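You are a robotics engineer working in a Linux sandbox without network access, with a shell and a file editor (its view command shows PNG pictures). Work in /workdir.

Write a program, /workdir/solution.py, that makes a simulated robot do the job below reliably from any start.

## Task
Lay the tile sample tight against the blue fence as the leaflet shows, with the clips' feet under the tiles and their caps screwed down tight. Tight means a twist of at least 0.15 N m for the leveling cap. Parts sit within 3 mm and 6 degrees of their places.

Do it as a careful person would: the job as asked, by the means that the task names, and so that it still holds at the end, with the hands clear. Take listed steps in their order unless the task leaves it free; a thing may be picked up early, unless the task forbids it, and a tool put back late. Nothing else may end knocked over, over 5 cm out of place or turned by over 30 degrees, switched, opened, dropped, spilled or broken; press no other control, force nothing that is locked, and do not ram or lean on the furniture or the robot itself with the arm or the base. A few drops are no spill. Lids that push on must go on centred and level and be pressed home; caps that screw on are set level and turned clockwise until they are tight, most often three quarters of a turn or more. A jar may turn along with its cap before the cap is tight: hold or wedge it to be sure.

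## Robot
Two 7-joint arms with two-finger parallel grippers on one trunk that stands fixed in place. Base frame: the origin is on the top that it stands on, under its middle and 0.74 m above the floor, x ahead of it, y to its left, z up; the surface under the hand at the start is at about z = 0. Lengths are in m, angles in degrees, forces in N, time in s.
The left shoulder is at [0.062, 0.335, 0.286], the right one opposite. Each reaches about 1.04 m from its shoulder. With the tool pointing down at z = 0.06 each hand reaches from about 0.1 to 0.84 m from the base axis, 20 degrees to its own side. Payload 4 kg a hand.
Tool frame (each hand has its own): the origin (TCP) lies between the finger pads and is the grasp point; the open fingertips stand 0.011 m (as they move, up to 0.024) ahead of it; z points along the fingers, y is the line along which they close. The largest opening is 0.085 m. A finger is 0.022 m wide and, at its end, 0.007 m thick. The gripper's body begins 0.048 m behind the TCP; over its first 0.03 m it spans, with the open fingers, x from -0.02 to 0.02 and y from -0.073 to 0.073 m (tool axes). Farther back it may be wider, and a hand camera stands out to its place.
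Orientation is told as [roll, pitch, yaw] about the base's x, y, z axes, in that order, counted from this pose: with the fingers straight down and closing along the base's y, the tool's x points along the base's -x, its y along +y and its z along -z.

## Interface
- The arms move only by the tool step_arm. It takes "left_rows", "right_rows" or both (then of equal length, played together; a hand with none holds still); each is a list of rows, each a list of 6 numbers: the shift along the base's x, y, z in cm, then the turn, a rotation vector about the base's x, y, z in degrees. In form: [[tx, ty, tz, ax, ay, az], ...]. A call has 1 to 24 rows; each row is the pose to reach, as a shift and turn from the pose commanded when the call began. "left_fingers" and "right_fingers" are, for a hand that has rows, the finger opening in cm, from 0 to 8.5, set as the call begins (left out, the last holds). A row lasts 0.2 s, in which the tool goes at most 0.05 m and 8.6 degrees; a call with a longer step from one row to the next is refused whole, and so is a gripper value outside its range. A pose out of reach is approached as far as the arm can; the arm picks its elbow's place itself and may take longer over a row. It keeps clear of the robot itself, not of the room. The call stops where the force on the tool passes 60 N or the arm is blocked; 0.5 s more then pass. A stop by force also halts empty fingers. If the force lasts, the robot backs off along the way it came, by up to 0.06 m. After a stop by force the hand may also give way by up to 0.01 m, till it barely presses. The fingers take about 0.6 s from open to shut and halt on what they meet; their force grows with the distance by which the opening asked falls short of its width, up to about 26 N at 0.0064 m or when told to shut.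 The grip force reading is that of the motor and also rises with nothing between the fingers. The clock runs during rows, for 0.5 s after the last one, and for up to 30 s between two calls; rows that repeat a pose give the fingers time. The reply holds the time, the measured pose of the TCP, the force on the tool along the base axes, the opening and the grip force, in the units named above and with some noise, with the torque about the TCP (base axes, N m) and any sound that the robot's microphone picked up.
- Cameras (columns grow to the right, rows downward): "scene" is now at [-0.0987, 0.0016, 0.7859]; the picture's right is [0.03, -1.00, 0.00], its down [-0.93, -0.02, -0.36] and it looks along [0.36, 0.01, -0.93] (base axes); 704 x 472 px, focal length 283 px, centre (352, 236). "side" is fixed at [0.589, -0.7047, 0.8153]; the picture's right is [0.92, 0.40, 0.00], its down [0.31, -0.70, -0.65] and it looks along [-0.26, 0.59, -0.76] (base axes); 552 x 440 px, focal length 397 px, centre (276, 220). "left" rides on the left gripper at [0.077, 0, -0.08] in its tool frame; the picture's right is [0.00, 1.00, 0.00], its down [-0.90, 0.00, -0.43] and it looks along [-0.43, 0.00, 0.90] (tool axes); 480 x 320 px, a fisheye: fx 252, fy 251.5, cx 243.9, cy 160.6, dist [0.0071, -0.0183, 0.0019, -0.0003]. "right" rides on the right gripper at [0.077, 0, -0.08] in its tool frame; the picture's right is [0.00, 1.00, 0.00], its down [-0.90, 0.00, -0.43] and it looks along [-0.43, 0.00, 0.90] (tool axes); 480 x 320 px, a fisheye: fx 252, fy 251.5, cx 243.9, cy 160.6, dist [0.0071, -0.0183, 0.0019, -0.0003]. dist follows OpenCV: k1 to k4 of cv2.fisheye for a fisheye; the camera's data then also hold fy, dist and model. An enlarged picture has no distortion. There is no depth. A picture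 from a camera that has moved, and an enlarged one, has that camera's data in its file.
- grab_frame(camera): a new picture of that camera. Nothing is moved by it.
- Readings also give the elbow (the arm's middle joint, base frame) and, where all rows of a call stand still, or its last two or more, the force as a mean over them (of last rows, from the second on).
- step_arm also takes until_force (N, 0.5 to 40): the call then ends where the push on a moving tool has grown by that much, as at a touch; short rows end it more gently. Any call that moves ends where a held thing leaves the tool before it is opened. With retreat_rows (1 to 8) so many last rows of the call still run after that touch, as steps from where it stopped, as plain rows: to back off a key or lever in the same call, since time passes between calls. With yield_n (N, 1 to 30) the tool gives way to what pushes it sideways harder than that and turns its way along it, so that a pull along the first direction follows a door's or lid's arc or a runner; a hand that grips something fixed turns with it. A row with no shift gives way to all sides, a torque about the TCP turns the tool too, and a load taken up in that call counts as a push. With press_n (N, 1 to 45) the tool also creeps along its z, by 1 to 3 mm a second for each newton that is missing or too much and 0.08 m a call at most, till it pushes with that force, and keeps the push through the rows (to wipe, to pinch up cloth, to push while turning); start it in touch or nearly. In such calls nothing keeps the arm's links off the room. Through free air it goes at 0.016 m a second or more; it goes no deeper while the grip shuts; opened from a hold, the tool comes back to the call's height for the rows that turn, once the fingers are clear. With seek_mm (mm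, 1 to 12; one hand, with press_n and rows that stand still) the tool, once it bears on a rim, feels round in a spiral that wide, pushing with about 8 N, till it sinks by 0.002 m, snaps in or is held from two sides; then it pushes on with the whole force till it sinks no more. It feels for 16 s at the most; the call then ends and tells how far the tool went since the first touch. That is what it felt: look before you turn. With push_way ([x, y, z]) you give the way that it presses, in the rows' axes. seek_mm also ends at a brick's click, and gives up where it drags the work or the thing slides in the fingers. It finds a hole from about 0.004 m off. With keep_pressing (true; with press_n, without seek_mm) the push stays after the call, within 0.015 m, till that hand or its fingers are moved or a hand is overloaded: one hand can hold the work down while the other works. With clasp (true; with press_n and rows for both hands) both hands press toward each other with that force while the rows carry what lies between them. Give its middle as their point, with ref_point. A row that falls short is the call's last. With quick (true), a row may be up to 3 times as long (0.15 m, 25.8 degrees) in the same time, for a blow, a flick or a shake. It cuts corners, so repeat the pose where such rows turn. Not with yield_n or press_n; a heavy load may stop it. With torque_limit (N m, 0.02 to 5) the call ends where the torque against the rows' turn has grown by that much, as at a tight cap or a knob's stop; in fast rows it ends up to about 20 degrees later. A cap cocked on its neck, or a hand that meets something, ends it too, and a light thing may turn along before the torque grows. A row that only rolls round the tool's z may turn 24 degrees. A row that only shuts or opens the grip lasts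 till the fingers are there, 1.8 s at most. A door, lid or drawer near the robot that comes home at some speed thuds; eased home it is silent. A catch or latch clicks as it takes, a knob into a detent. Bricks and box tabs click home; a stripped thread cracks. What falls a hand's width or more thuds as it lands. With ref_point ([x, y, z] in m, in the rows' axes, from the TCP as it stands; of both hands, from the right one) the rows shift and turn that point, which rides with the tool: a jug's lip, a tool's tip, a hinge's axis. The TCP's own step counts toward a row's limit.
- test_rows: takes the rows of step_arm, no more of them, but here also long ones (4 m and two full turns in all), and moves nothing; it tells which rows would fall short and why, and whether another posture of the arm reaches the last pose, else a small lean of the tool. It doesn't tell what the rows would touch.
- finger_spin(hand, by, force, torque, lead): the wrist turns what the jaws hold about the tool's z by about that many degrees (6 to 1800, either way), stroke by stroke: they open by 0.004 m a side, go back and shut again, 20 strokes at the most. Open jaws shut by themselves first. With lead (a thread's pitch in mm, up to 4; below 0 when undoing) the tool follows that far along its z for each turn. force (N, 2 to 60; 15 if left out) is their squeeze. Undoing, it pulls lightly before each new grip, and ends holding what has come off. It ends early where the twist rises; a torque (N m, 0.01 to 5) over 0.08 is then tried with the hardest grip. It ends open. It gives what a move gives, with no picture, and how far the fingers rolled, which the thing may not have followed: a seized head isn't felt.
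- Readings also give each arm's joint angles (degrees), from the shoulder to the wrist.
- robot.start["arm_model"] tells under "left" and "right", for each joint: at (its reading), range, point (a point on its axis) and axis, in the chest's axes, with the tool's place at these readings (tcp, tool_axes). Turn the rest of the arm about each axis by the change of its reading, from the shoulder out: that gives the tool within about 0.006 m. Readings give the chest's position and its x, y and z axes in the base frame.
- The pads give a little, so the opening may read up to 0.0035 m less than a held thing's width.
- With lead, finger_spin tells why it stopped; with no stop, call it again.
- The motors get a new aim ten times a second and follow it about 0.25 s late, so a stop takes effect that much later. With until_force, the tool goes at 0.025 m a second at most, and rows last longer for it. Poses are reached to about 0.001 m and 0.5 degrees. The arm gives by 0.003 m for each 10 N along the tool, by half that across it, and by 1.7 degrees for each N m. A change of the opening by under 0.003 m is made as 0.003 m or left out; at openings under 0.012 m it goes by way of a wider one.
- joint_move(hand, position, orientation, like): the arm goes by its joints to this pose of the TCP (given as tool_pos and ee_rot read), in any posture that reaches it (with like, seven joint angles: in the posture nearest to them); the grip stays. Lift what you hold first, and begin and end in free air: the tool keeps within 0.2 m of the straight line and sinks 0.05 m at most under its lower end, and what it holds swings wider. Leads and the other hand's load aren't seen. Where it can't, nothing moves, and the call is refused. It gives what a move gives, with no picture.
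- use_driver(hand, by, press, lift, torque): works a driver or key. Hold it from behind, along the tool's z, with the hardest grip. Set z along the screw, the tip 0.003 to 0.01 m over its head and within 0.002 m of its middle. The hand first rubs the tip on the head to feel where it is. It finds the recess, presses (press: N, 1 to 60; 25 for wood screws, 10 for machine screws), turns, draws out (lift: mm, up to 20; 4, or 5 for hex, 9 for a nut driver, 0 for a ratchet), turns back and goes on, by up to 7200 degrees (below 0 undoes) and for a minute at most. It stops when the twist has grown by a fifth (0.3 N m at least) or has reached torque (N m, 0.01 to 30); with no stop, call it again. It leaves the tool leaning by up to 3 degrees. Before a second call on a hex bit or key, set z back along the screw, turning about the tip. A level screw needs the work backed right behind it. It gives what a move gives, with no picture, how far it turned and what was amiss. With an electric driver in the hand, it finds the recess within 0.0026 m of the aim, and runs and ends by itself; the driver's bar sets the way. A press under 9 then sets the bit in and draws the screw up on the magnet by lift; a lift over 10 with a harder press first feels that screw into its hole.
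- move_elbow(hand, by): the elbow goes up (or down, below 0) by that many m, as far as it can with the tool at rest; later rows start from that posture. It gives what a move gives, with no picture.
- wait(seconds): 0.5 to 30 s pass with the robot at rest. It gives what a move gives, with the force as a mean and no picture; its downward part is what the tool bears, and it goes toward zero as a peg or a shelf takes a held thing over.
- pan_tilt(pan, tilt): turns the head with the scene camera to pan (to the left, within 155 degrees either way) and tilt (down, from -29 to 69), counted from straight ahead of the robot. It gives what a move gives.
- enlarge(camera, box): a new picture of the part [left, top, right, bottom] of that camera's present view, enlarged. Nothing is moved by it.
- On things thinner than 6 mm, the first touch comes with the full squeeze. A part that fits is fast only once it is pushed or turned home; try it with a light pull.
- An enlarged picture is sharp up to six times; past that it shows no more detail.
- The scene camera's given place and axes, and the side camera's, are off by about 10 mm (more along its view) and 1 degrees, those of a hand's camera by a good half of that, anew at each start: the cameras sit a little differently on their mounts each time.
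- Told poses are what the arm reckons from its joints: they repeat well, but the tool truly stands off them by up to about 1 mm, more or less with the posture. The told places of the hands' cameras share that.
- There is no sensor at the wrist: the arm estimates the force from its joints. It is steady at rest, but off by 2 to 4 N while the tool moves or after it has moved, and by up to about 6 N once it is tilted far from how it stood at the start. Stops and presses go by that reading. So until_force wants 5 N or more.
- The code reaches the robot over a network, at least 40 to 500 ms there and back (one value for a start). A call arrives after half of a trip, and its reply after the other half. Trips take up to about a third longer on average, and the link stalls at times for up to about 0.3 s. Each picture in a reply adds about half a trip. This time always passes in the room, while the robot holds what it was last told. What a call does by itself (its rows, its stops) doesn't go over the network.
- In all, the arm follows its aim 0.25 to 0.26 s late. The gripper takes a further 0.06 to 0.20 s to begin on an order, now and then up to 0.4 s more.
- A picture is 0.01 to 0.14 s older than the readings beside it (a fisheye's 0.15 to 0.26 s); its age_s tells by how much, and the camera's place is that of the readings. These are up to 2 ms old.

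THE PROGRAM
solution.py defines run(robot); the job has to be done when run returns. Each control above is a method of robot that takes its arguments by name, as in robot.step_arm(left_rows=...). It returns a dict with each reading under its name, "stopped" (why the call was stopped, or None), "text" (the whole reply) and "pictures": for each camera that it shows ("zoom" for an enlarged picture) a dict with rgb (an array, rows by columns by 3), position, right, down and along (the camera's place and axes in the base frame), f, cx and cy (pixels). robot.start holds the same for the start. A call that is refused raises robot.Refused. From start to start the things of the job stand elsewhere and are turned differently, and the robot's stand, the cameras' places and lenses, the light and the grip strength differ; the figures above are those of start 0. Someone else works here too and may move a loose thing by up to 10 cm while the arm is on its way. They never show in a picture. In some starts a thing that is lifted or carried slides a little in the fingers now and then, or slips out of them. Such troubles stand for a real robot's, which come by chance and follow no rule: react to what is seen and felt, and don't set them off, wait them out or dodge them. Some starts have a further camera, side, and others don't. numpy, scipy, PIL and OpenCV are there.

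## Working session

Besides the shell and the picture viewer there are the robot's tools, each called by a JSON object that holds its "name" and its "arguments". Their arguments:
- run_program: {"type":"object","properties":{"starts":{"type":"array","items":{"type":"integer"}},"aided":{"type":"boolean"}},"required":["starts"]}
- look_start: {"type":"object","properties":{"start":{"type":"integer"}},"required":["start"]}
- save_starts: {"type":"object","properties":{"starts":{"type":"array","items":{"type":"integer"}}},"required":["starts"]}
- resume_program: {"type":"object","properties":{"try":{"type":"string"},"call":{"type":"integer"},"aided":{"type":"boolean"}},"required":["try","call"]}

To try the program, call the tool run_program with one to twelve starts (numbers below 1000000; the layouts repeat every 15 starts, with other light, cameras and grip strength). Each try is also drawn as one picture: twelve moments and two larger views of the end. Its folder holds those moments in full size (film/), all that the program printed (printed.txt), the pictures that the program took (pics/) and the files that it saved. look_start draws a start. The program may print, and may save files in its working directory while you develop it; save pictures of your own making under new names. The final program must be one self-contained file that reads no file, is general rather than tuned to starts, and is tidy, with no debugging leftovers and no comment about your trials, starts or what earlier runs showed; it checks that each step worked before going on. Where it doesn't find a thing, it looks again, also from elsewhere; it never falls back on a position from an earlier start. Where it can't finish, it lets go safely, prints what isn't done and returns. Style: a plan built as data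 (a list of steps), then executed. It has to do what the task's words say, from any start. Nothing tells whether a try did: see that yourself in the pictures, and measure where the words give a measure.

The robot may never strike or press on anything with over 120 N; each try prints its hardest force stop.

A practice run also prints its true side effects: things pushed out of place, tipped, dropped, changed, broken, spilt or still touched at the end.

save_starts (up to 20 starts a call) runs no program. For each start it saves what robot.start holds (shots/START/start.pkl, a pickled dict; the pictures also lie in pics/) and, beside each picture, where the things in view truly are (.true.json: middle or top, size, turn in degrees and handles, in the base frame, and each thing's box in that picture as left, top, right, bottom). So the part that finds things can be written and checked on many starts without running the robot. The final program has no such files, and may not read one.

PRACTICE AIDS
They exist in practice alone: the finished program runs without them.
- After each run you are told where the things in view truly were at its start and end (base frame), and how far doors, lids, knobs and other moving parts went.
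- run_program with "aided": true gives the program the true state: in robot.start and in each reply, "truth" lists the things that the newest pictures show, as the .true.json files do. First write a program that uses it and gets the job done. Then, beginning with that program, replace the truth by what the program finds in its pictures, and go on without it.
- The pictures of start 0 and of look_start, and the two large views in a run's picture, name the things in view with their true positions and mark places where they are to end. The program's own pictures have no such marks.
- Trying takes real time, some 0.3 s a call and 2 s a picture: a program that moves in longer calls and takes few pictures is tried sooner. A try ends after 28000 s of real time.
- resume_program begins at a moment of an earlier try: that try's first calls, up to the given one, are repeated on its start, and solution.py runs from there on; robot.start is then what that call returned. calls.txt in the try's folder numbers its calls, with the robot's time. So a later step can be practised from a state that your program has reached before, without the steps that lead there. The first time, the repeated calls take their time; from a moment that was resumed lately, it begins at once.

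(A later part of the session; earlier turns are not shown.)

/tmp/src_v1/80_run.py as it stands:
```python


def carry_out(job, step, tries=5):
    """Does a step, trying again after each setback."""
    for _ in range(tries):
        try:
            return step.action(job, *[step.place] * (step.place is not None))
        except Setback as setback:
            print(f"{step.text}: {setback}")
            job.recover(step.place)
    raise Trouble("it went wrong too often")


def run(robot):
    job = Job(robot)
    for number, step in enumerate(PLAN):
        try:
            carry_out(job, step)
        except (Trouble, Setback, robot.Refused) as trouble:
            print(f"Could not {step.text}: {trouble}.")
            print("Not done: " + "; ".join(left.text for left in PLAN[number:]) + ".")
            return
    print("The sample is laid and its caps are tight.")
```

```bash
cd /workdir && cat src/60_handling.py
```

```text
# --------------------------------------------------------------------------- taking and carrying

STROKE = 230.0              # one turn of the wrist on a cap
STAND_OFF = 0.006           # fingers that are to push a tile come down this far from it
PUSHING_GAPS = (WIDE_OPEN, 0.020)       # for a tile's long side and for its end
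CLIP_RUN = 0.024            # a clip is set down this far out from its place
LYING = 100.0               # how far a clip or cap on its side is tipped
SAFE_LEAN = {CLIP: 14.0, CAP: 25.0}     # let go at this lean, it rights itself
MOST_LEAN = 48.0            # of the tool, as it sets a part down

# Where a toppled part can be pinched: a point, the width there, and whether along the part's axis.
HOLDS = {CLIP: [*(((0, 0, z), CLIP.width, False) for z in (0.024, 0.030, 0.036)),
                *(((x, 0, 0.00115), 0.0023, True) for x in (-0.018, 0.018))],
         CAP: [*(((0, 0, z), CAP.width, False) for z in (0.018, 0.022)),
               ((0, 0, 0.002), 0.0352, False), ((0, 0, 0.014), 0.028, True)]}


@dataclass(eq=False)
class Grip:
    """A way to hold a part."""
    pose: np.ndarray        # of the tool, in the part's frame
    width: float
    opening: float
    drawback: float


def slant(grip):
    """The angle between the tool's pose on a part and a plain grip from above."""
    return np.degrees(np.arccos(np.clip(-grip[..., 2, 2], -1, 1)))


def leaning_pad(gap, tilt):
    """The tool's pose, leaning about the line of closing, and points on a finger's pad in that pose."""
    pose, tip = turn(y=tilt) @ DOWN, fingertip(gap)
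    return pose, apply(pose, filled((-0.011, 0.011), (0, 0), (tip - 0.037, tip), 0.001))


def grip_pose(kind, yaw, tilt, offset=0.0):
    """The tool's pose that brings the pads onto an upright part."""
    pose, pad = leaning_pad(kind.width, tilt)
    z = max(kind.grip_height - pad[:, 2].mean(), kind.collar - pad[:, 2].min())
    touching = pad[pad[:, 2] + z < kind.size[2]]
    return turn(z=yaw) @ shift(offset - touching[:, 0].mean(), 0, z) @ pose


def upright_grips(kind):
    tilts = (0, 12, -12, 24, -24, 34, -34, 44, -44)
    if kind.is_tile:
        ways = itertools.product((90, -90), tilts, (0, 0.015, -0.015, 0.03, -0.03), (0, 0.009))
    else:
        ways = itertools.product(range(0, 360, 15), tilts, [0], (0, 0.009))
    return [Grip(grip_pose(kind, yaw, tilt, offset), kind.width, kind.opening - narrower,
                 (tilt / 25) ** 2 + abs(tilt) / 40 + 30 * abs(offset) + 50 * narrower
                 + 0.4 * abs(np.sin(np.radians(yaw))) * (kind is CLIP))
            for yaw, tilt, offset, narrower in ways]


GRIPS = {kind: upright_grips(kind) for kind in KINDS}


def rests(kind, grip, gap, spare=0.0):
    """Yields the poses in which a grip lets a part be set on the table: upright, leaning, on its side."""
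    about, hand = np.cross(-grip[:3, 2], UP), apply(grip, extremes(gap))
    for angle in [0.0] if kind.is_tile else [0.0, SAFE_LEAN[kind] / 2, SAFE_LEAN[kind], LYING]:
        pose = turn(*about / max(np.linalg.norm(about), 1e-9) * angle)
        pose[2, 3] = -apply(pose, kind.hull)[:, 2].min()
        if kind.is_tile or lean(pose @ grip) < MOST_LEAN and apply(pose, hand)[:, 2].min() > spare - 0.001:
            yield pose


def toppled_grips(part):
    """Yields the grips on a clip or cap that lies on its side or its head. Those that can right it are best."""
    kind, axis, on_head = part.kind, part.pose[:3, 2], part.pose[2, 2] < -0.8
    surface, ground = np.vstack([kind.hull, kind.cloud]), apply(part.pose, kind.hull)[:, 2].min()
    for (point, width, lengthwise), tilt in itertools.product(HOLDS[kind], range(-56, 57, 8)):
        if on_head:
            lines = [] if lengthwise else apply(placed(part.pose, 0), lathe((1.0, 0.0), sides=12))
        else:
            lines = np.outer([1, -1], axis if lengthwise else np.cross(UP, axis))
        hold, (pose, pad) = shift(*apply(part.pose, point)), leaning_pad(width, tilt)
        depths = {min(depth, hold[2, 3] - ground - 0.0015) for depth in (0.010, 0.0055, 0.003)}
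        for closing, depth in itertools.product(lines, (d for d in depths if d > 0.002)):
            hold[:3, :3] = Rotation.align_vectors([closing, UP], [[0, 1, 0], UP], [1e6, 1])[0].as_matrix()
            z = -depth - pad[:, 2].min()
            grip = inv(part.pose) @ hold @ shift(-pad[abs(pad[:, 2] + z) < 0.001, 0].mean(), 0, z) @ pose
            points = apply(inv(grip), surface)
            if box_distance(points[abs(points[:, 1]) > width / 2 + 0.0015], hand_boxes(width)).min(initial=1) < 0.002:
                continue
            onward = min(((lean(rest @ grip) / 25) ** 2 + lean(rest) / 6 for rest in rests(kind, grip, width, 0.002)),
                         default=np.inf)
            for room in (0.020, 0.011):
                yield Grip(grip, width, width + room, (tilt / 25) ** 2 + onward + 0.004 / depth + 0.01 / room)


def grips_on(part):
    if part.stands:
        return GRIPS[part.kind]
    if part.kind.is_tile or part.pose[2, 2] > 0.8:
        return [replace(grip, pose=shift(z=up) @ grip.pose, drawback=grip.drawback + 300 * up)
                for grip in GRIPS[part.kind] for up in (0.0, 0.0025, 0.005)]
    return list(toppled_grips(part))


def pushing_poses(gap):
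    """Tool poses that touch a tile's edge with the fingers' sides, each with its drawback.

    Their frame lies under the middle of that edge, with x pointing away from the tile."""
    for yaw, tilt in itertools.product((0, 180), (0, 12, -12, 24, -24, 34, -34)):
        pose, pad = leaning_pad(gap, tilt)
        pose, pad = turn(z=yaw) @ pose, apply(turn(z=yaw), pad)
        z = 0.003 - pad[:, 2].min()
        yield shift(-pad[pad[:, 2] + z <= GREEN.size[2], 0].min(), 0, z) @ pose, (tilt / 20) ** 2 + abs(tilt) / 30


def letting_go(kind):
    """The opening that lets a part go."""
    return kind.width + (0.007 if kind.is_tile else 0.011)


def landings(place):
    """Where a part may be set down on its way to its place, as (pose on the board, drawback) pairs."""
    if place.kind is CAP:
        return [(flat(place.x, place.y, THREAD_START, yaw), 0.0) for yaw in range(0, 360, 15)]
    shifts = [(CLIP_RUN, 0.0)] if place.kind is CLIP else [(x, 0.004) for x in (0.016, 0.023, 0.030, 0.036)]
    return [(shift(x, y) @ place.pose @ turn(z=yaw), 5 * x) for x, y in shifts for yaw in (0, 180)]


def circling(pose, axis, angle, step=22.0, sink=0.0):
    """The poses that turn the tool round the plumb line through a point. Only a plain roll may be fast."""
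    rolls = lean(pose) < 2.0 and np.linalg.norm(pose[:2, 3] - axis[:2]) < 0.002
    n = int(np.ceil(abs(angle) / (step if rolls else min(step, 8.0))))
    return [shift(*axis[:2], -sink * i / n) @ turn(z=angle * i / n) @ shift(*-axis[:2]) @ pose for i in range(1, n + 1)]


def stroke_strain(side, poses):
    """How far each pose is from having the wrist wound up for a clockwise stroke."""
    return abs(Posture(side, poses).joints[:, 6] + SIDES[side] * STROKE / 2) / 20


@dataclass
class Grasp:
    arm: Arm
    part: Part
    grip: Grip
    direct: bool            # whether the part can go to its place in this grip

    @property
    def pose(self):
        return self.part.pose @ self.grip.pose

    @property
    def way_out(self):
        return -self.pose[:3, 2] if self.part.stands else UP

    def above(self, height):
        return raised(self.pose, height, self.grip.opening, way=self.way_out)


class Handler(Bench):
    """Takes parts from the table and carries them."""

    def landing_costs(self, arm, place, grips):
        """For each tool pose on the part (rows), the cost of each landing (columns)."""
        poses, drawbacks = zip(*landings(place))
        tools = arm.board @ np.array(poses)[None] @ np.array(grips)[:, None]
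        costs = Posture(arm.side, tools).strain + (stroke_strain(arm.side, tools) if place.kind is CAP else 0)
        return costs.reshape(len(grips), -1) + drawbacks

    def landing(self, arm, place, grip):
        """The part's best free landing in this grip, or None."""
        costs = self.landing_costs(arm, place, [grip])[0]
        obstacles, gap = self.obstacles(arm), letting_go(place.kind)
        for i in np.argsort(costs)[:min(8, np.isfinite(costs).sum())]:
            pose = arm.board @ landings(place)[i][0]
            if place.kind is CAP:
                free = self.can_screw(arm, place, pose @ grip)
            else:
                run = shift(*(arm.board @ place.pose - pose)[:3, 3] * (place.kind is CLIP))
                free = obstacles.can_descend(pose @ grip, gap) and obstacles.room([run @ pose @ grip], gap) >= 0
            if free:
                return pose
        return None

    def can_screw(self, arm, place, pose):
        """Whether the hand can come down on a cap in this pose and make a whole stroke from it."""
        obstacles, gap = self.obstacles(arm, [place, Place(CLIP, place.x, place.y, BED_TOP)]), letting_go(CAP)
        path = circling(pose, apply(arm.board, place.pose[:3, 3]), -STROKE)
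        return Posture(arm.side, path).is_smooth() and obstacles.can_descend(pose, gap) and obstacles.room(path, gap) >= 0

    def choose(self, parts, place=None):
        """The easiest way to take one of these parts, or None. One that brings it to the place comes first."""
        options = []
        for part in parts:
            grips = grips_on(part)
            poses, drawbacks = np.reshape([g.pose for g in grips], (-1, 4, 4)), [g.drawback for g in grips]
            for arm in self.arms if grips else []:
                costs = self.effort(arm, part.pose @ poses) + drawbacks
                options += [(cost + 3.5, Grasp(arm, part, grip, False)) for cost, grip in zip(costs, grips)]
                if place:
                    costs += self.landing_costs(arm, place, poses).min(1)
                    options += [(cost, Grasp(arm, part, grip, True)) for cost, grip in zip(costs, grips)
                                if slant(grip.pose) < (13 if part.kind is CAP else 25)]
        obstacles = functools.cache(lambda arm, part: self.obstacles(arm, [part]))
        can_land = functools.cache(lambda arm, grip: self.landing(arm, place, grip.pose) is not None)
        for _, grasp in sorted((o for o in options if np.isfinite(o[0])), key=lambda option: option[0]):
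            if (obstacles(grasp.arm, grasp.part).can_descend(grasp.pose, grasp.grip.opening, grasp.way_out)
                    and (not grasp.direct or can_land(grasp.arm, grasp.grip))):
                return grasp
        return None

    def shove(self, arm, pose, gap, way, distance, back=0.005):
        """Comes down beside a tile, pushes it along `way` with the fingers' sides, and backs off."""
        self.travel(arm, shift(z=0.012) @ pose, gap)
        if arm.lower(arm.pose[2, 3] - pose[2, 3]) > 0.003:
            raise Setback("the fingers came down on a tile")
        arm.bear(way * (distance - way @ (arm.pose - pose)[:3, 3]), 0.003, until_force=22)
        arm.bear(way * -back, 0.005)

    def rakes(self, part):
        """Yields the free ways to push a loose tile to where a hand can take it."""
        kind, options = part.kind, []
        for yaw, distance in itertools.product((0, 90, 180, 270), (0.04, 0.08, 0.12)):
            edge = part.pose @ turn(z=yaw) @ shift(kind.size[yaw // 90 % 2] / 2 + STAND_OFF)
            gap, way = PUSHING_GAPS[yaw // 90 % 2], -edge[:3, 0]
            ends = shift(*way * distance) @ part.pose @ np.array([g.pose for g in GRIPS[kind] if g.drawback < 0.01])
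            after = min(Posture(arm.side, ends).strain.min() for arm in self.arms)
            options += [(after + 3 * distance + drawback, arm, edge @ pose, gap, way, distance, ends)
                        for arm in self.arms for pose, drawback in pushing_poses(gap)]
        obstacles = functools.cache(lambda arm: self.obstacles(arm, [part]))
        for arm, pose, gap, way, distance, ends in self.by_ease(options):
            path = straight(pose, shift(*way * (distance + STAND_OFF)) @ pose, 0.015)
            swept = np.vstack([part.cloud + way * d for d in spread(0.01, distance, 0.01)])
            if (obstacles(arm).tree.query(swept)[0].min() > 0.008 and within(self.outline_of_table(), swept).min() > 0
                    and not on_board(self.board, swept)
                    and obstacles(arm).can_descend(pose, gap) and Posture(arm.side, path).is_smooth()
                    and obstacles(arm).room(path, gap) >= 0
                    and any(obstacles(other).can_descend(end, kind.opening) for other in self.arms for end in ends)):
                yield arm, pose, gap, way, distance

    def rake(self, part):
        """Pushes a tile that no hand can take to where one can. False if there is no way to."""
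        for confirmed in (False, True):
            arm, pose, gap, way, distance = next(self.rakes(part), [None] * 5) if part.kind.is_tile else [None] * 5
            if arm is None:
                return confirmed
            if not confirmed:
                self.travel(arm, raised(pose, HOVER + 0.02, gap, way=-pose[:3, 2]), gap)
                if part not in self.look(arm, part):
                    raise self.lose(part, "is no longer where it was")
        self.shove(arm, pose, gap, way, distance + STAND_OFF)
        part.pose = shift(*way * distance) @ part.pose
        arm.rise()
        return True

    def approach(self, place):
        """Brings a hand over a part for this place, and returns the grasp that its camera confirms."""
        kind, seen, looker = place.kind, [], None
        for _ in range(10):
            if place in self.laid:
                raise Setback(f"the {kind.name} is at its place already")
            parts = [part for part in self.loose if part.kind is kind and part.stands]
            grasp = self.choose(parts, place)
            if grasp is None:
                if not (self.tidy() or any(self.rake(part) for part in parts)):
                    self.search(kind, self.count(kind) + 1)
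                continue
            arm, part, hover = grasp.arm, grasp.part, grasp.above(HOVER)
            if (arm is looker and part in seen and apart(arm.pose, hover) < 0.03
                    and np.linalg.norm(turn_vector(hover @ inv(arm.pose))) < 35):
                return grasp
            self.travel(arm, hover, grasp.grip.opening)
            seen, looker = self.look(arm, part), arm
            if part not in seen:
                self.loose = [other for other in self.loose if other is not part]
                self.take_stock(part.middle)
        raise Setback(f"no {kind.name} stays in sight")

    def take(self, grasp):
        """Looks at a part once more from just above it, grips it and lifts it."""
        arm, part, kind, grip = grasp.arm, grasp.part, grasp.part.kind, grasp.grip
        hover, clear = grasp.above(HOVER), min(HOVER, part.cloud[:, 2].max() + 0.006)
        arm.way_out = grasp.way_out
        arm.follow(straight(arm.pose, hover) + straight(hover, grasp.above(clear), 0.02), grip.opening)
        view = arm.close_view(part).without(p for p in self.parts(arm.board) if p.kind is kind and p is not part)
        result = fit([view], kind, part.pose, doubt=0.004)
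        if result.agreement < (0.6 if part.stands else 0.45) or apart(result.pose, part.pose) > 0.005:
            raise self.lose(part, "is no longer where it was")
        part.pose = placed(part.pose, result.pose[:3, 3]) if kind is CAP and lean(part.pose) < 30 else result.pose
        if apart(arm.pose, grasp.above(clear)) > 0.001:
            arm.settle(grasp.above(clear))
        if arm.lower(arm.pose[2, 3] - grasp.pose[2, 3]) > 0.003:
            raise self.lose(part, "has something beside it that the fingers met")
        hold = inv(part.pose) @ arm.pose
        arm.fingers(0)
        if abs(arm.gap - grip.width) > min(0.003, grip.width / 2):
            raise self.lose(part, "isn't between the fingers as it should be")
        closing = hold[:3, 1]       # along this line the fingers have centred it
        arm.load = Load(kind, shift(*closing * (closing @ (grip.pose - hold)[:3, 3])) @ hold, arm.gap)
        self.loose.remove(part)
        arm.rise()

    def fetch(self, place):
        """Takes a part in a grip that can bring it to this place. Returns the arm and the landing."""
        for _ in range(3):
            grasp = self.approach(place)
            self.take(grasp)
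            landing = self.landing(grasp.arm, place, grasp.arm.load.grip) if grasp.direct else None
            if landing is not None:
                return grasp.arm, landing
            self.put_aside(grasp.arm)
        raise Setback(f"no grip brings the {place.kind.name} to its place")

    def carry(self, arm, pose, aside=0.0):
        """Carries the load to above a pose and measures how it lies in the hand. Returns the picture."""
        load = arm.load
        hover = raised(pose @ load.grip, CRUISE, arm.gap, load)
        self.travel(arm, shift(*-aside * hover[:3, 0] * [1, 1, 0]) @ hover)
        held = arm.held()
        view = arm.close_view(held)
        if load.kind is CAP:
            self.hide_laid(view, arm, [CAP])
        x, y, z = view.carrier[:3, :3].T

        def fitted(slide, pitch, spin):
            freedoms = [np.r_[slide * x, 0, 0, 0], np.r_[0.0007 * y, 0, 0, 0], np.r_[slide * z / 2, 0, 0, 0],
                        np.r_[0, 0, 0, pitch * y], np.r_[0, 0, 0, spin * held.pose[:3, 2] * (load.kind is CLIP)]]
            return fit([view], load.kind, held.pose, np.array(freedoms), doubt=0.003 + slide)

        firm, slid = fitted(0.0006, 0.3, 2.0), fitted(0.006, 8.0, 8.0)
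        result = slid if slid.agreement > firm.agreement + 0.15 else firm
        if result.agreement < 0.6:
            raise Askew(f"the {load.kind.name} lies askew in the hand")
        load.grip = inv(result.pose) @ view.carrier
        if load.kind is CAP and slant(load.grip) < 2.5:
            load.grip = turn(*-tipping(load.grip @ DOWN)) @ load.grip
        return view

    def set_down(self, arm, pose, clearance):
        """Lowers the load to a pose from `clearance` above it. Returns how much higher it came to rest."""
        arm.settle(shift(z=clearance) @ pose @ arm.load.grip)
        beyond = 0.004 if arm.load.kind.is_tile else 0.001      # a tile's height in the hand shows less well
        return arm.lower(clearance + beyond) - beyond

    def free_spots(self, arm, rest):
        """Yields poses on the table for the load, resting in this way, in which it is easy to take again."""
        kind, grip, place = arm.load.kind, arm.load.grip, self.next_place(arm.load.kind)
        if lean(rest) < 45:
            plain = [g for g in GRIPS[kind] if g.drawback < 0.01][::12 if kind is CAP else 1]
            takers = [(other, g.pose, g.opening) for other in self.arms for g in plain
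                      if self.landing(other, place, g.pose) is not None]
        else:
            best = sorted(toppled_grips(Part(kind, rest)), key=lambda g: g.drawback)[:12]
            takers = [(other, rest @ g.pose, g.opening) for other in self.arms for g in best]
        points = [p for p in filled((0.08, 0.60), (-0.52, 0.52), (0, 0), 0.04)
                  if within(self.outline_of_table(), p) > 0.07 + kind.size[1] / 2 and not on_board(self.board, p, 0.03)]
        spots = np.array([flat(*p, yaw) for p in points for yaw in range(0, 360, 30)])
        onward = [Posture(other.side, spots @ pose).strain + 0.3 * (other is not arm) for other, pose, _ in takers]
        costs = self.effort(arm, spots @ rest @ grip) + np.min(onward, axis=0, initial=9.0)
        obstacles = {other: self.obstacles(other) for other in self.arms}
        for spot in spots[np.argsort(costs)[:np.isfinite(costs).sum()]]:
            cloud = apply(spot @ rest, kind.cloud)
            if (obstacles[arm].tree.query(cloud)[0].min() > 0.025 and not on_board(self.board, cloud, 0.015)
                    and obstacles[arm].can_descend(shift(z=0.002) @ spot @ rest @ grip, arm.gap + 0.018)
                    and (not takers or any(obstacles[other].can_descend(spot @ pose, opening + 0.01)
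                                           for other, pose, opening in takers))):
                yield spot @ rest

    def put_aside(self, arm):
        """Sets the load down on a free spot of the table, upright if the grip allows it."""
        load, sure = arm.load, True
        for _ in range(3):
            spot = next((spot for rest in rests(load.kind, load.grip, arm.gap)
                         for spot in self.free_spots(arm, rest)), None)
            if spot is None:
                raise Trouble(f"there is no free spot for the {load.kind.name}")
            before = load.grip
            try:
                self.carry(arm, spot)
            except Askew:
                sure = False
            if np.linalg.norm(turn_vector(load.grip @ inv(before))) < 4:
                break
        sure &= abs(self.set_down(arm, spot, 0.025)) < 0.004
        arm.release(min(0.085, arm.gap + 0.018))
        if sure and spot[2, 2] > 0.9999:
            self.loose.append(Part(load.kind, spot))
            return arm.rise()
        self.missing.append(Part(load.kind, spot))
        arm.rise()
        self.find_missing()

    def tidy(self):
        """Takes the parts that lie toppled or on something, and stands them on the table. True if it took any."""
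        for turns in range(8):
            strays = sorted((part for part in self.loose if not part.stands), key=lambda part: -part.middle[2])
            grasp = next(filter(None, (self.choose([part]) for part in strays)), None)
            if grasp is None:
                return turns > 0
            self.travel(grasp.arm, grasp.above(HOVER), grasp.grip.opening)
            self.take(grasp)
            self.put_aside(grasp.arm)
        raise Setback("a part doesn't come to stand")
```

```bash
cd /workdir && cat src/70_job.py src/80_run.py; cat dev/wrap.py
```

```text
# -------------------------------------------------------------------------------------- the job

GENTLE, FIRM = 0.0025, 0.007        # how far a push aims past the place of a loose and of a clamped tile
SEATED = 0.001                      # a tile counts as tight against the fence within this
JOINT_PLAY = 0.0003                 # and within this much more for each joint between
TOLERANCE = 0.0025
NEARLY_DOWN = TILE_TOP + 0.003      # caps are run down to here before any is tightened
SNUG, TIGHT, SURELY_TIGHT = 0.10, 0.15, 0.21        # N m, as the arm feels them


class Job(Handler):
    """The steps of the job. Each of them may be tried again after a setback."""

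    def __init__(self, robot):
        super().__init__(robot)
        self.done = []          # the steps that are done and still hold

    def survey(self):
        for pan in (0, 25, -25):
            with contextlib.suppress(Setback):
                self.overview(pan)
                break
        else:
            raise Trouble("the board is not to be found")
        for arm in self.arms:
            if arm.board is None:
                self.calibrate(arm)
        self.note_parts(self.overview(pan), apply(self.board, BOARD_MIDDLE), 0.7)

    # Tiles

    def tiles(self):
        return [place for place in self.laid if place.kind.is_tile]

    def misfit(self, place):
        """How far a laid part's farthest corner is out from its place, along x and along y."""
        return offsets(place, self.laid[place]).max(0)

    def lay_tile(self, place):
        if place not in self.laid:
            arm, landing = self.fetch(place)
            self.carry(arm, landing)
            if not self.obstacles(arm).can_descend(landing @ arm.load.grip, arm.gap):
                raise Askew(f"the {place.kind.name} has slid too far in the hand")
            if self.set_down(arm, landing, 0.014) > 0.004:
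                raise Setback(f"the {place.kind.name} came to rest on something")
            arm.release(letting_go(place.kind))
            self.laid[place] = inv(arm.board) @ landing
            arm.rise()
        else:
            self.inspect_tiles([place])
        self.seat([place])

    def push(self, place, axis, overshoot):
        """Pushes a laid tile toward the back fence (axis 0) or the side fence (axis 1)."""
        now, gap = self.laid[place], PUSHING_GAPS[axis]
        edge = now[:3, 3].copy()
        edge[axis] = apply(now, corners(place.kind.bounds))[:, axis].max() + STAND_OFF
        distance = edge[axis] - place.pose[axis, 3] - place.kind.size[axis] / 2
        options = [(drawback, arm, arm.board @ flat(*edge, 90 * axis) @ pose)
                   for arm in self.arms for pose, drawback in pushing_poses(gap)]
        obstacles = functools.cache(lambda arm: self.obstacles(arm, [place]))
        for arm, pose in self.by_ease(options):
            way = -arm.board[:3, axis]
            if all(obstacles(arm).can_descend(shift(*way * d) @ pose, gap) for d in (0, distance)):
                self.shove(arm, pose, gap, way, distance + overshoot, overshoot + 0.003)
                self.laid[place] = placed(turn(z=heading(now) - wrap(heading(now), 180)),
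                                          np.where(np.arange(3) == axis, place.pose[:3, 3], now[:3, 3]))
                return
        raise Setback(f"no hand can push the {place.kind.name}")

    def inspect_tiles(self, places):
        middle = np.mean([self.laid[place][:3, 3] for place in places], axis=0)
        height = 0.10 if len(places) == 1 else 0.15
        for attempt in range(3):
            arm = self.view_point(apply(self.board, middle), height + 0.03 * attempt,
                                  yaws=heading(self.board) + np.array([0, 180]))
            view = arm.picture()
            self.hide_laid(view, arm, [CLIP, CAP])
            places = [p for p in places if not self.measure(p, view, arm) or self.misfit(p).min() < -TOLERANCE]
            if not places:
                return
        raise self.lose(places[0], "doesn't show where it was laid")

    def seat(self, places):
        """Pushes tiles into the fence's corner till they lie tight. Their poses must be up to date."""
        for attempt in range(4):
            limit = SEATED + 0.0003 * attempt
            last_row = [tile for tile in self.tiles() if tile.x == max(t.x for t in self.tiles())]
            out = [place for place in places if self.misfit(place)[0] > limit + JOINT_PLAY * ROWS.index(place.x)]
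            pushes = [(tile, 0) for tile in last_row if tile in out or any(p not in last_row for p in out)]
            for row in sorted({place.x for place in places if self.misfit(place)[1] > limit}):
                pushes.append((max((tile for tile in self.tiles() if tile.x == row), key=lambda t: t.y), 1))
            if not pushes:
                return
            clamped = any(place.kind is CAP for place in self.laid)
            for tile, axis in pushes:
                self.push(tile, axis, FIRM + 0.0015 * attempt if clamped else GENTLE)
            self.inspect_tiles(places)
        if any(self.misfit(place).max() > TOLERANCE for place in places):
            raise Setback("the tiles don't come to lie tight against the fence")

    def true_up(self):
        self.inspect_tiles(self.tiles())
        self.seat(self.tiles())

    # Clips

    def set_clip(self, place):
        if any(tile.x > place.x and abs(tile.y - place.y) < tile.kind.size[1] / 2 for tile in self.tiles()):
            return      # tiles on both sides hold it in its place
        if place not in self.laid:
            self.slide_clip(self.stand_clip(place), place)
        for _ in range(3):
            arm, grip = self.inspect_clip(place)
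            if self.misfit(place)[0] < 0.002:
                return
            arm.settle(shift(z=0.032) @ arm.board @ self.laid[place] @ grip)
            if arm.lower(0.032) > 0.004:
                raise Setback("the fingers came down on the clip")
            self.slide_clip(arm, place)
        raise Setback("the clip's foot doesn't go under the tile")

    def stand_clip(self, place):
        """Stands a clip in its channel, short of the tile. Returns the arm, whose open fingers are round it."""
        arm, landing = self.fetch(place)
        self.carry(arm, landing)
        for offset in (0, 0.0009, -0.0009, 0.0018, -0.0018):
            pose = shift(*arm.board[:3, 1] * offset) @ landing
            if self.set_down(arm, pose, 0.007 if offset else 0.016) < (RIB_TOP - BED_TOP) / 2:
                arm.bear([0, 0, 0.0005])
                arm.release(letting_go(CLIP))       # so that it stands flat
                self.laid[place] = shift(CLIP_RUN) @ place.pose
                return arm
            arm.bear([0, 0, 0.004], 0.004)
        raise Setback("the clip's foot doesn't drop into its channel")

    def slide_clip(self, arm, place):
        arm.fingers(0)
        arm.bear(arm.board[:3, 0] * (0.0004 - self.misfit(place)[0]), 0.003, until_force=15)
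        self.laid[place] = place.pose
        arm.fingers(letting_go(CLIP))
        arm.rise()

    def inspect_clip(self, place):
        """Measures how a clip stands in its channel, from where a hand could grip it. Returns arm and grip."""
        options = [(grip.drawback, arm, arm.board @ self.laid[place] @ grip.pose, grip.pose)
                   for arm in self.arms for grip in GRIPS[CLIP] if abs(grip.pose[1, 1]) > 0.99]
        obstacles, gap = functools.cache(lambda arm: self.obstacles(arm, [place])), letting_go(CLIP)
        for arm, pose, grip in self.by_ease(options):
            if obstacles(arm).can_descend(pose, gap):
                self.travel(arm, raised(pose, CRUISE, gap), gap)
                view = arm.close_view(Part(CLIP, arm.board @ self.laid[place]))
                if not self.measure(place, view, arm, HALF_CLIP, np.diag([0.005, 0.005, 0, 0, 0, 2])):
                    raise self.lose(place, "doesn't stand where it was put")
                return arm, grip
        raise Setback("no hand can get at the clip")

    # Caps

    def put_on_cap(self, place):
        if place not in self.laid:
            self.start_cap(place)
        arm, grip = self.reach_cap(place)
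        for _ in range(10):
            arm.fingers(0)
            stopped = self.screw(arm, place, STROKE, 22.0, torque_limit=0.35)
            arm.fingers(letting_go(CAP))
            if stopped or self.laid[place][2, 3] < NEARLY_DOWN:
                return arm.rise()
            self.wind_back(arm, place, grip)
        raise Setback("the cap doesn't go down its stem")

    def start_cap(self, place):
        """Sets a cap level on its stem and gives it a first turn."""
        clip = Place(CLIP, place.x, place.y, BED_TOP)
        arm, landing = self.fetch(place)
        for _ in range(3):
            view = self.carry(arm, landing, aside=0.03)
            if not self.measure(clip, view, arm, STEM, ON_A_LEVEL[:2] / 5):
                raise Setback("the clip's stem doesn't show")
            landing = placed(landing, [*apply(arm.board, self.laid[clip][:3, 3])[:2], THREAD_START])
            arm.glide(raised(landing @ arm.load.grip, CRUISE, arm.gap, arm.load))
            if self.set_down(arm, landing, BED_TOP + CLIP.size[2] + 0.004 - THREAD_START) < 0.005:
                break
            arm.rise()
        else:
            raise Setback("the cap doesn't go over the stem")
        self.laid[place], arm.load = inv(arm.board) @ landing, None
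        self.screw(arm, place, STROKE, 22.0)
        arm.fingers(letting_go(CAP))
        arm.rise()

    def reach_cap(self, place):
        """Brings open fingers round a cap on its stem, wound up for a stroke. Returns the arm and its grip."""
        options = []
        for arm in self.arms:
            poses = [arm.board @ self.laid[place] @ grip_pose(CAP, yaw, 0) for yaw in range(0, 360, 10)]
            options += [(strain, arm, pose) for pose, strain in zip(poses, stroke_strain(arm.side, poses))]
        arm, pose = next((o for o in self.by_ease(options) if self.can_screw(o[0], place, o[1])), (None, None))
        if arm is None:
            raise Trouble("no hand can turn the cap")
        grip = inv(arm.board @ self.laid[place]) @ pose
        self.travel(arm, raised(pose, CRUISE, letting_go(CAP)), letting_go(CAP))
        view = arm.close_view(Part(CAP, arm.board @ self.laid[place]))
        if not self.measure(place, view, arm, CAP, np.diag([0.003, 0.003, 0.0007, 0, 0, 0])[:3]):
            raise Setback("the cap doesn't show on its stem")
        clearance = CAP.size[2] - CAP.collar + 0.005
        arm.settle(shift(z=clearance) @ arm.board @ self.laid[place] @ grip)
        if arm.lower(clearance) > 0.004:
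            raise Setback("the fingers came down on the cap")
        return arm, grip

    def screw(self, arm, place, angle, step, **limit):
        """Turns a gripped cap clockwise, following its thread. True if the limit ends the turn."""
        axis, top = apply(arm.board, self.laid[place][:3, 3]), arm.pose[2, 3]
        sink = (PITCH + 0.001) * angle / 360
        stopped = arm.play(circling(arm.aim, axis, -angle, step, sink), arm.aim, **limit)
        height = max(TILE_TOP, self.laid[place][2, 3] - np.clip(top - arm.pose[2, 3], 0, PITCH * angle / 360))
        self.laid[place] = placed(self.laid[place], [*self.laid[place][:2, 3], height])
        return stopped

    def wind_back(self, arm, place, grip):
        """Turns the open hand back round a cap, to where a stroke begins."""
        home = arm.board @ self.laid[place] @ grip
        turned = (heading(home) - heading(arm.pose)) % 360
        path = circling(home, apply(arm.board, self.laid[place][:3, 3]), -turned)
        arm.follow(path[::-1] + [home])

    def tighten(self, place):
        """Turns a cap till the twist that goes as the fingers open shows it to be tight."""
        self.true_up()
        arm, grip = self.reach_cap(place)
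        twists = [0.0] * 3
        for _ in range(50):
            turned = (heading(arm.board @ self.laid[place] @ grip) - heading(arm.pose) + 10) % 360 - 10
            if turned > STROKE - 30:
                self.wind_back(arm, place, grip)
                turned = 0
            arm.fingers(0)
            if twists[-1] < SNUG and twists[-2] < TIGHT:
                self.screw(arm, place, min(60.0, STROKE - turned), 2.5, torque_limit=TIGHT)
            # A stop by torque lets the hand spring back, so the last turn is always a plain one.
            self.screw(arm, place, 2.0 if twists[-1] > SURELY_TIGHT else 3.0, 1.5)
            held = arm.twist
            arm.fingers(letting_go(CAP))
            twists.append(held - arm.twist)
            # Weak fingers slip round the cap before they reach the full margin.
            slipping = sum(twist > SNUG for twist in twists) > 15 and min(twists[-2:]) > TIGHT
            if min(twists[-2:]) > SURELY_TIGHT or slipping:
                print("twists", np.round(twists[3:], 2).tolist())
                self.laid[place] = placed(self.laid[place], [*self.laid[place][:2, 3], TILE_TOP])
                return arm.rise()
        raise Setback("the cap doesn't get tight")

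    def finish(self):
        self.true_up()
        for arm in self.arms:
            self.park(arm)

    # Setbacks

    def recover(self):
        """Leaves both hands empty and off the work, and puts right what has fallen."""
        self.let_go()
        if any(on_board(self.board, part.cloud, 0.1) for part in self.missing):
            self.done = [step for step in self.done if step.place is None or step.place.kind is CAP]
        self.find_missing()
        self.tidy()

    def let_go(self):
        for arm in self.arms:
            if arm.dropped:
                self.missing.append(arm.dropped)
                arm.dropped = None
            arm.aim = arm.pose
            if arm.load:
                arm.rise()
                self.put_aside(arm)
            elif not arm.parked:
                arm.fingers(min(0.085, arm.gap + 0.01))
                arm.rise()


# ------------------------------------------------------------------------------------- the plan

@dataclass(eq=False)
class Step:
    text: str
    action: object
    place: Place = None


PLAN = [
    Step("look over the table", Job.survey),
    *(Step("lay a green tile against the fence", Job.lay_tile, place) for place in FIRST_ROW),
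    *(Step("slide a clip under the first row", Job.set_clip, place) for place in FIRST_CLIPS),
    *(Step("lay the cream tile", Job.lay_tile, place) for place in MIDDLE_ROW),
    *(Step("slide a clip under the cream tile", Job.set_clip, place) for place in LAST_CLIPS),
    *(Step("lay a green tile in the last row", Job.lay_tile, place) for place in LAST_ROW),
    *(Step("put on a cap and run it down", Job.put_on_cap, place) for place in CAPS),
    *(Step("screw a cap tight", Job.tighten, place) for place in CAPS),
    Step("check the sample and clear the hands", Job.finish),
]
MOST_SETBACKS = 8       # in one step


def steps_left(job):
    return [step for step in PLAN if step not in job.done]


def carry_out(job, step):
    step.action(job, *[step.place] * (step.place is not None))
    job.done.append(step)


def work(job):
    """Does the steps in their order. After a setback it puts things right, which may undo earlier steps."""
    setbacks, upset = collections.Counter(), False
    while steps_left(job):
        step = steps_left(job)[0]
        try:
            if upset:
                job.recover()
                upset = False
            else:
                carry_out(job, step)
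        except (Setback, job.robot.Refused) as setback:
            print(f"Setback in \"{step.text}\": {setback}.")
            setbacks[step] += 1
            upset = True
            if setbacks[step] > MOST_SETBACKS:
                raise Trouble("it went wrong too often") from setback


def run(robot):
    job = Job(robot)
    try:
        work(job)
        print("The sample is laid and its caps are tight.")
    except Trouble as trouble:
        print(f"Giving up: {trouble}.")
        print("Not done: " + "; ".join(step.text for step in steps_left(job)) + ".")
        with contextlib.suppress(Trouble, Setback, robot.Refused):
            job.let_go()
            for arm in job.arms:
                job.park(arm)


# ======================= development wrapper =======================
import pickle, copyreg, traceback, time, io
RESUME = None
STOP_AT = None
INJECT = None
_KN = {'short green floor tile': 'green tile', 'long cream floor tile': 'cream tile', 'leveling clip': 'clip', 'leveling cap': 'cap'}
def _kind(i): return (*KINDS, STEM, HALF_CLIP)[i]
copyreg.pickle(Kind, lambda k: (_kind, ([x is k for x in (*KINDS, STEM, HALF_CLIP)].index(True),)))
class _Log:
    views = []; fits = []; truth = None; f = None; calls = 0; t = 0
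def _where():
    return '>'.join(f.name for f in traceback.extract_stack() if f.name not in ('run', 'call', '_where', '<module>', 'carry_out', 'play', '<lambda>', 'main', '_fit', '<genexpr>', '_init', 'work', '_recover', '_examine', '_take') and 'solution' in f.filename)
def _tr(*a):
    _Log.f.write(' '.join(str(x) for x in a) + '\n'); _Log.f.flush()
class Spy:
    def __init__(s, robot): s.robot = robot; s.start = robot.start; s.Refused = robot.Refused
    def __getattr__(s, name):
        def call(**kw):
            try: r = getattr(s.robot, name)(**kw)
            except s.Refused as e:
                _tr('REFUSED', name, _where(), e); raise
            _Log.calls += 1; _Log.t = r.get('time_s', _Log.t)
            if r.get('truth'): _Log.truth = r['truth']
            h = 'left' if 'left_rows' in kw or kw.get('hand') == 'left' else 'right'
            o = {k: v for k, v in kw.items() if not k.endswith('_rows')}
            if name == 'test_rows':
                if 'every row' not in r['text']: _tr(_Log.calls, name, h, _where(), r['text'][:300].replace('\n', ' '))
            elif h + '_tool_pos' in r and name != 'pan_tilt':
                _tr(_Log.calls, f'{_Log.t:.0f}s', h[0].upper(), _where().replace('>_follow', ''), len(kw.get(h + '_rows', [])), o or '', r[h + '_tool_pos'], r[h + '_ee_rot'], 'F', r[h + '_force'], 'Tz', r[h + '_torque'][2], 'g', r[h + '_finger_gap'], 'q', np.round(r[h + '_joint angles']).astype(int).tolist(), r['stopped'] or '', [l for l in r['text'].split('\n') if 'sound' in l.lower() or 'thud' in l or 'click' in l or 'crack' in l] or '')
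            else: _tr(_Log.calls, name, _where(), o)
            return r
        return call
_init0 = View.__init__
def _init(self, picture, *a):
    _init0(self, picture, *a); self.call = _Log.calls
    if picture is not getattr(_Log, 'lens', None) and not any(picture is x for x in _Log.lenses):
        _Log.views.append(dict(call=_Log.calls, where=_where(), view=self, truth=_Log.truth, png=cv2.imencode('.png', picture['rgb'])[1]))
View.__init__ = _init
_fit0 = fit
def fit(views, kind, pose, *a, **k):
    r = _fit0(views, kind, pose, *a, **k); w = _where()
    if ('find_parts' not in w or r.good) and 'checked' not in w:
        _Log.fits.append((views[0].call, (*KINDS, STEM, HALF_CLIP).index(kind), pose, r.pose, r.agreement, r.in_sight, a, k))
    if 'find_parts' not in w and 'locate' not in w:
        m = apply(r.pose, kind.middle); e = ''
        T = [t for t in (_Log.truth or []) if _KN.get(t['name']) == kind.name]
        if T:
            t = min(T, key=lambda t: np.linalg.norm(t['centre'] - m)); e = f"err {np.round((m - t['centre']) * 1000, 1).tolist()} yaw {wrap(heading(r.pose) - t['yaw'] - 90, 180):.1f} tilt {lean(r.pose):.1f}/{t['tilt']}"
        _tr('    fit', kind.name, f'agree {r.agreement:.2f} sight {r.in_sight:.2f} moved', np.round((m - apply(pose, kind.middle)) * 1000, 1).tolist(), np.round(turn_vector(r.pose @ inv(pose)), 1).tolist(), e)
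    return r
def _flush():
    for e in _Log.views:
        if not isinstance(e['view'], dict):
            v = e['view']; e['view'] = {k: x for k, x in v.__dict__.items() if k not in ('rgb', 'maps', 'clear')}; e['clear'] = cv2.imencode('.png', v.clear.astype(np.uint8))[1]
    pickle.dump((_Log.views, _Log.fits), open('log.pkl', 'wb'))
class _P(pickle.Pickler):
    def persistent_id(s, o):
        if isinstance(o, Spy): return 'robot'
        if isinstance(o, Kind): return str((*KINDS, STEM, HALF_CLIP).index(o))
        if isinstance(o, Step): return 'step ' + str(PLAN.index(o))
        if isinstance(o, Place): return 'place ' + str(PLACES.index(o))
        if isinstance(o, type) and o.__name__ in globals() and globals()[o.__name__] is o and o.__module__ == Kind.__module__: return 'class ' + o.__name__
def _save(job, text, upset):
    with open(f'state_{_Log.calls}.pkl', 'wb') as f: _P(f).dump((_Log.calls, upset, job.__dict__))
    _tr(f'===== {text} call {_Log.calls} t {_Log.t:.0f} real {time.time() - _Log.t0:.0f}')
def _show(p): return (p.kind.name[:2], np.round(p.middle, 3).tolist(), *([] if p.stands else [round(np.degrees(np.arccos(np.clip(p.pose[2, 2], -1, 1))))]))
_carry0 = carry_out
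def carry_out(job, step):
    n = PLAN.index(step)
    if _Log.upset: _Log.upset = False; raise Setback('resumed')
    if n == STOP_AT: raise SystemExit
    _save(job, f'step {n} {step.text}', False)
    try: return _carry0(job, step)
    finally:
        _tr('   laid', [(p.kind.name[:2], np.round(((v - p.pose)[:3, 3]) * 1000, 1).tolist(), round(float(wrap(heading(v), p.kind.period)), 1)) for p, v in job.laid.items()][-(13 if n > 9 else 2):], 'loose', [_show(p) for p in job.loose])
        if n == 0: _tr('   boards', [(np.round(a.board[:2, 3], 4).tolist(), round(heading(a.board), 2), np.round(a.mount[:3, 3], 4).tolist(), np.round(turn_vector(a.mount), 2).tolist(), a.table_colour.tolist()) for a in job.arms if a.board is not None])
_rec0 = Job.recover
def _recover(job):
    _save(job, 'recover', True); _rec0(job)
Job.recover = _recover
_ex0 = Bench.examine
def _examine(job, kind, point):
    before, laid = list(job.loose), set(job.laid); _ex0(job, kind, point)
    T = [t for t in (_Log.truth or []) if _KN.get(t['name']) == kind.name]
    t = min(T, key=lambda t: np.linalg.norm(t['centre'] - point), default=None)
    _tr('EXAMINED', _Log.calls, kind.name, np.round(point, 3).tolist(), [_show(p) for p in job.loose if p not in before], [('laid', PLACES.index(p)) for p in job.laid if p not in laid], 'truth', t and (t['centre'], t['tilt']))
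Bench.examine = _examine
_take0 = Handler.take
def _take(job, g):
    _tr('TAKE', _Log.calls, g.arm.side, _show(g.part), f'lean {lean(g.pose):.0f} slant {slant(g.grip.pose):.0f} width {g.grip.width} opening {g.grip.opening:.3f} direct {g.direct}'); _take0(job, g)
Handler.take = _take
_follow0 = Arm.follow
def _follow(arm, path, gap=None):
    w = _where(); R = _Log.rng
    if INJECT and arm.load and w.endswith('travel>_follow') and 'put_aside' not in w and _Log.drops[arm.load.kind.name] < INJECT.get(arm.load.kind.name, 0) and R.random() < .6:
        _Log.drops[arm.load.kind.name] += 1
        k = len(path) - 1 - int(len(path) * R.random() ** 2 * .9); tile = arm.load.kind.is_tile
        _follow0(arm, path[:k + 1]); load, arm.load = arm.load, None
        arm.glide(shift(*R.normal(0, .01, 2), .005) @ arm.pose @ turn(*R.normal(0, 2 if tile else 12, 2), 0))
        _tr('INJECT', _Log.calls, load.kind.name, k, len(path)); arm.fingers(arm.gap + .012); arm.load = load; arm.fingers(0)
    _follow0(arm, path, gap)
Arm.follow = _follow
_print = print
def print(*a):
    _print(f'[{_Log.calls}]', *a); _tr('PRINT', _Log.calls, *a)
_run0 = run
def run(robot):
    _Log.f = open('trace.txt', 'w'); _Log.t0 = time.time(); spy = Spy(robot); _Log.lenses = list(robot.start.get('pictures', {}).values())
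    _Log.upset = False; _Log.drops = collections.Counter(); _Log.rng = np.random.default_rng(int(abs(robot.start['left_tool_pos'][0]) * 1e4))
    if RESUME:
        class U(pickle.Unpickler):
            def persistent_load(s, i):
                k, _, v = i.partition(' ')
                return spy if i == 'robot' else globals()[v] if k == 'class' else PLAN[int(v)] if k == 'step' else PLACES[int(v)] if k == 'place' else (*KINDS, STEM, HALF_CLIP)[int(i)]
        _Log.calls, _Log.upset, d = U(open(f'/workdir/runs/{RESUME[0]}/state_{RESUME[1]}.pkl', 'rb')).load()
        _Log.lenses += [a.lens for a in d['arms']]
        Job.__init__ = lambda job, r: job.__dict__.update(d)
    try: _run0(spy)
    except SystemExit: pass
    except Exception: print(traceback.format_exc())
    finally:
        _flush(); _print('calls', _Log.calls, 'sim', _Log.t, 'real', round(time.time() - _Log.t0))
```

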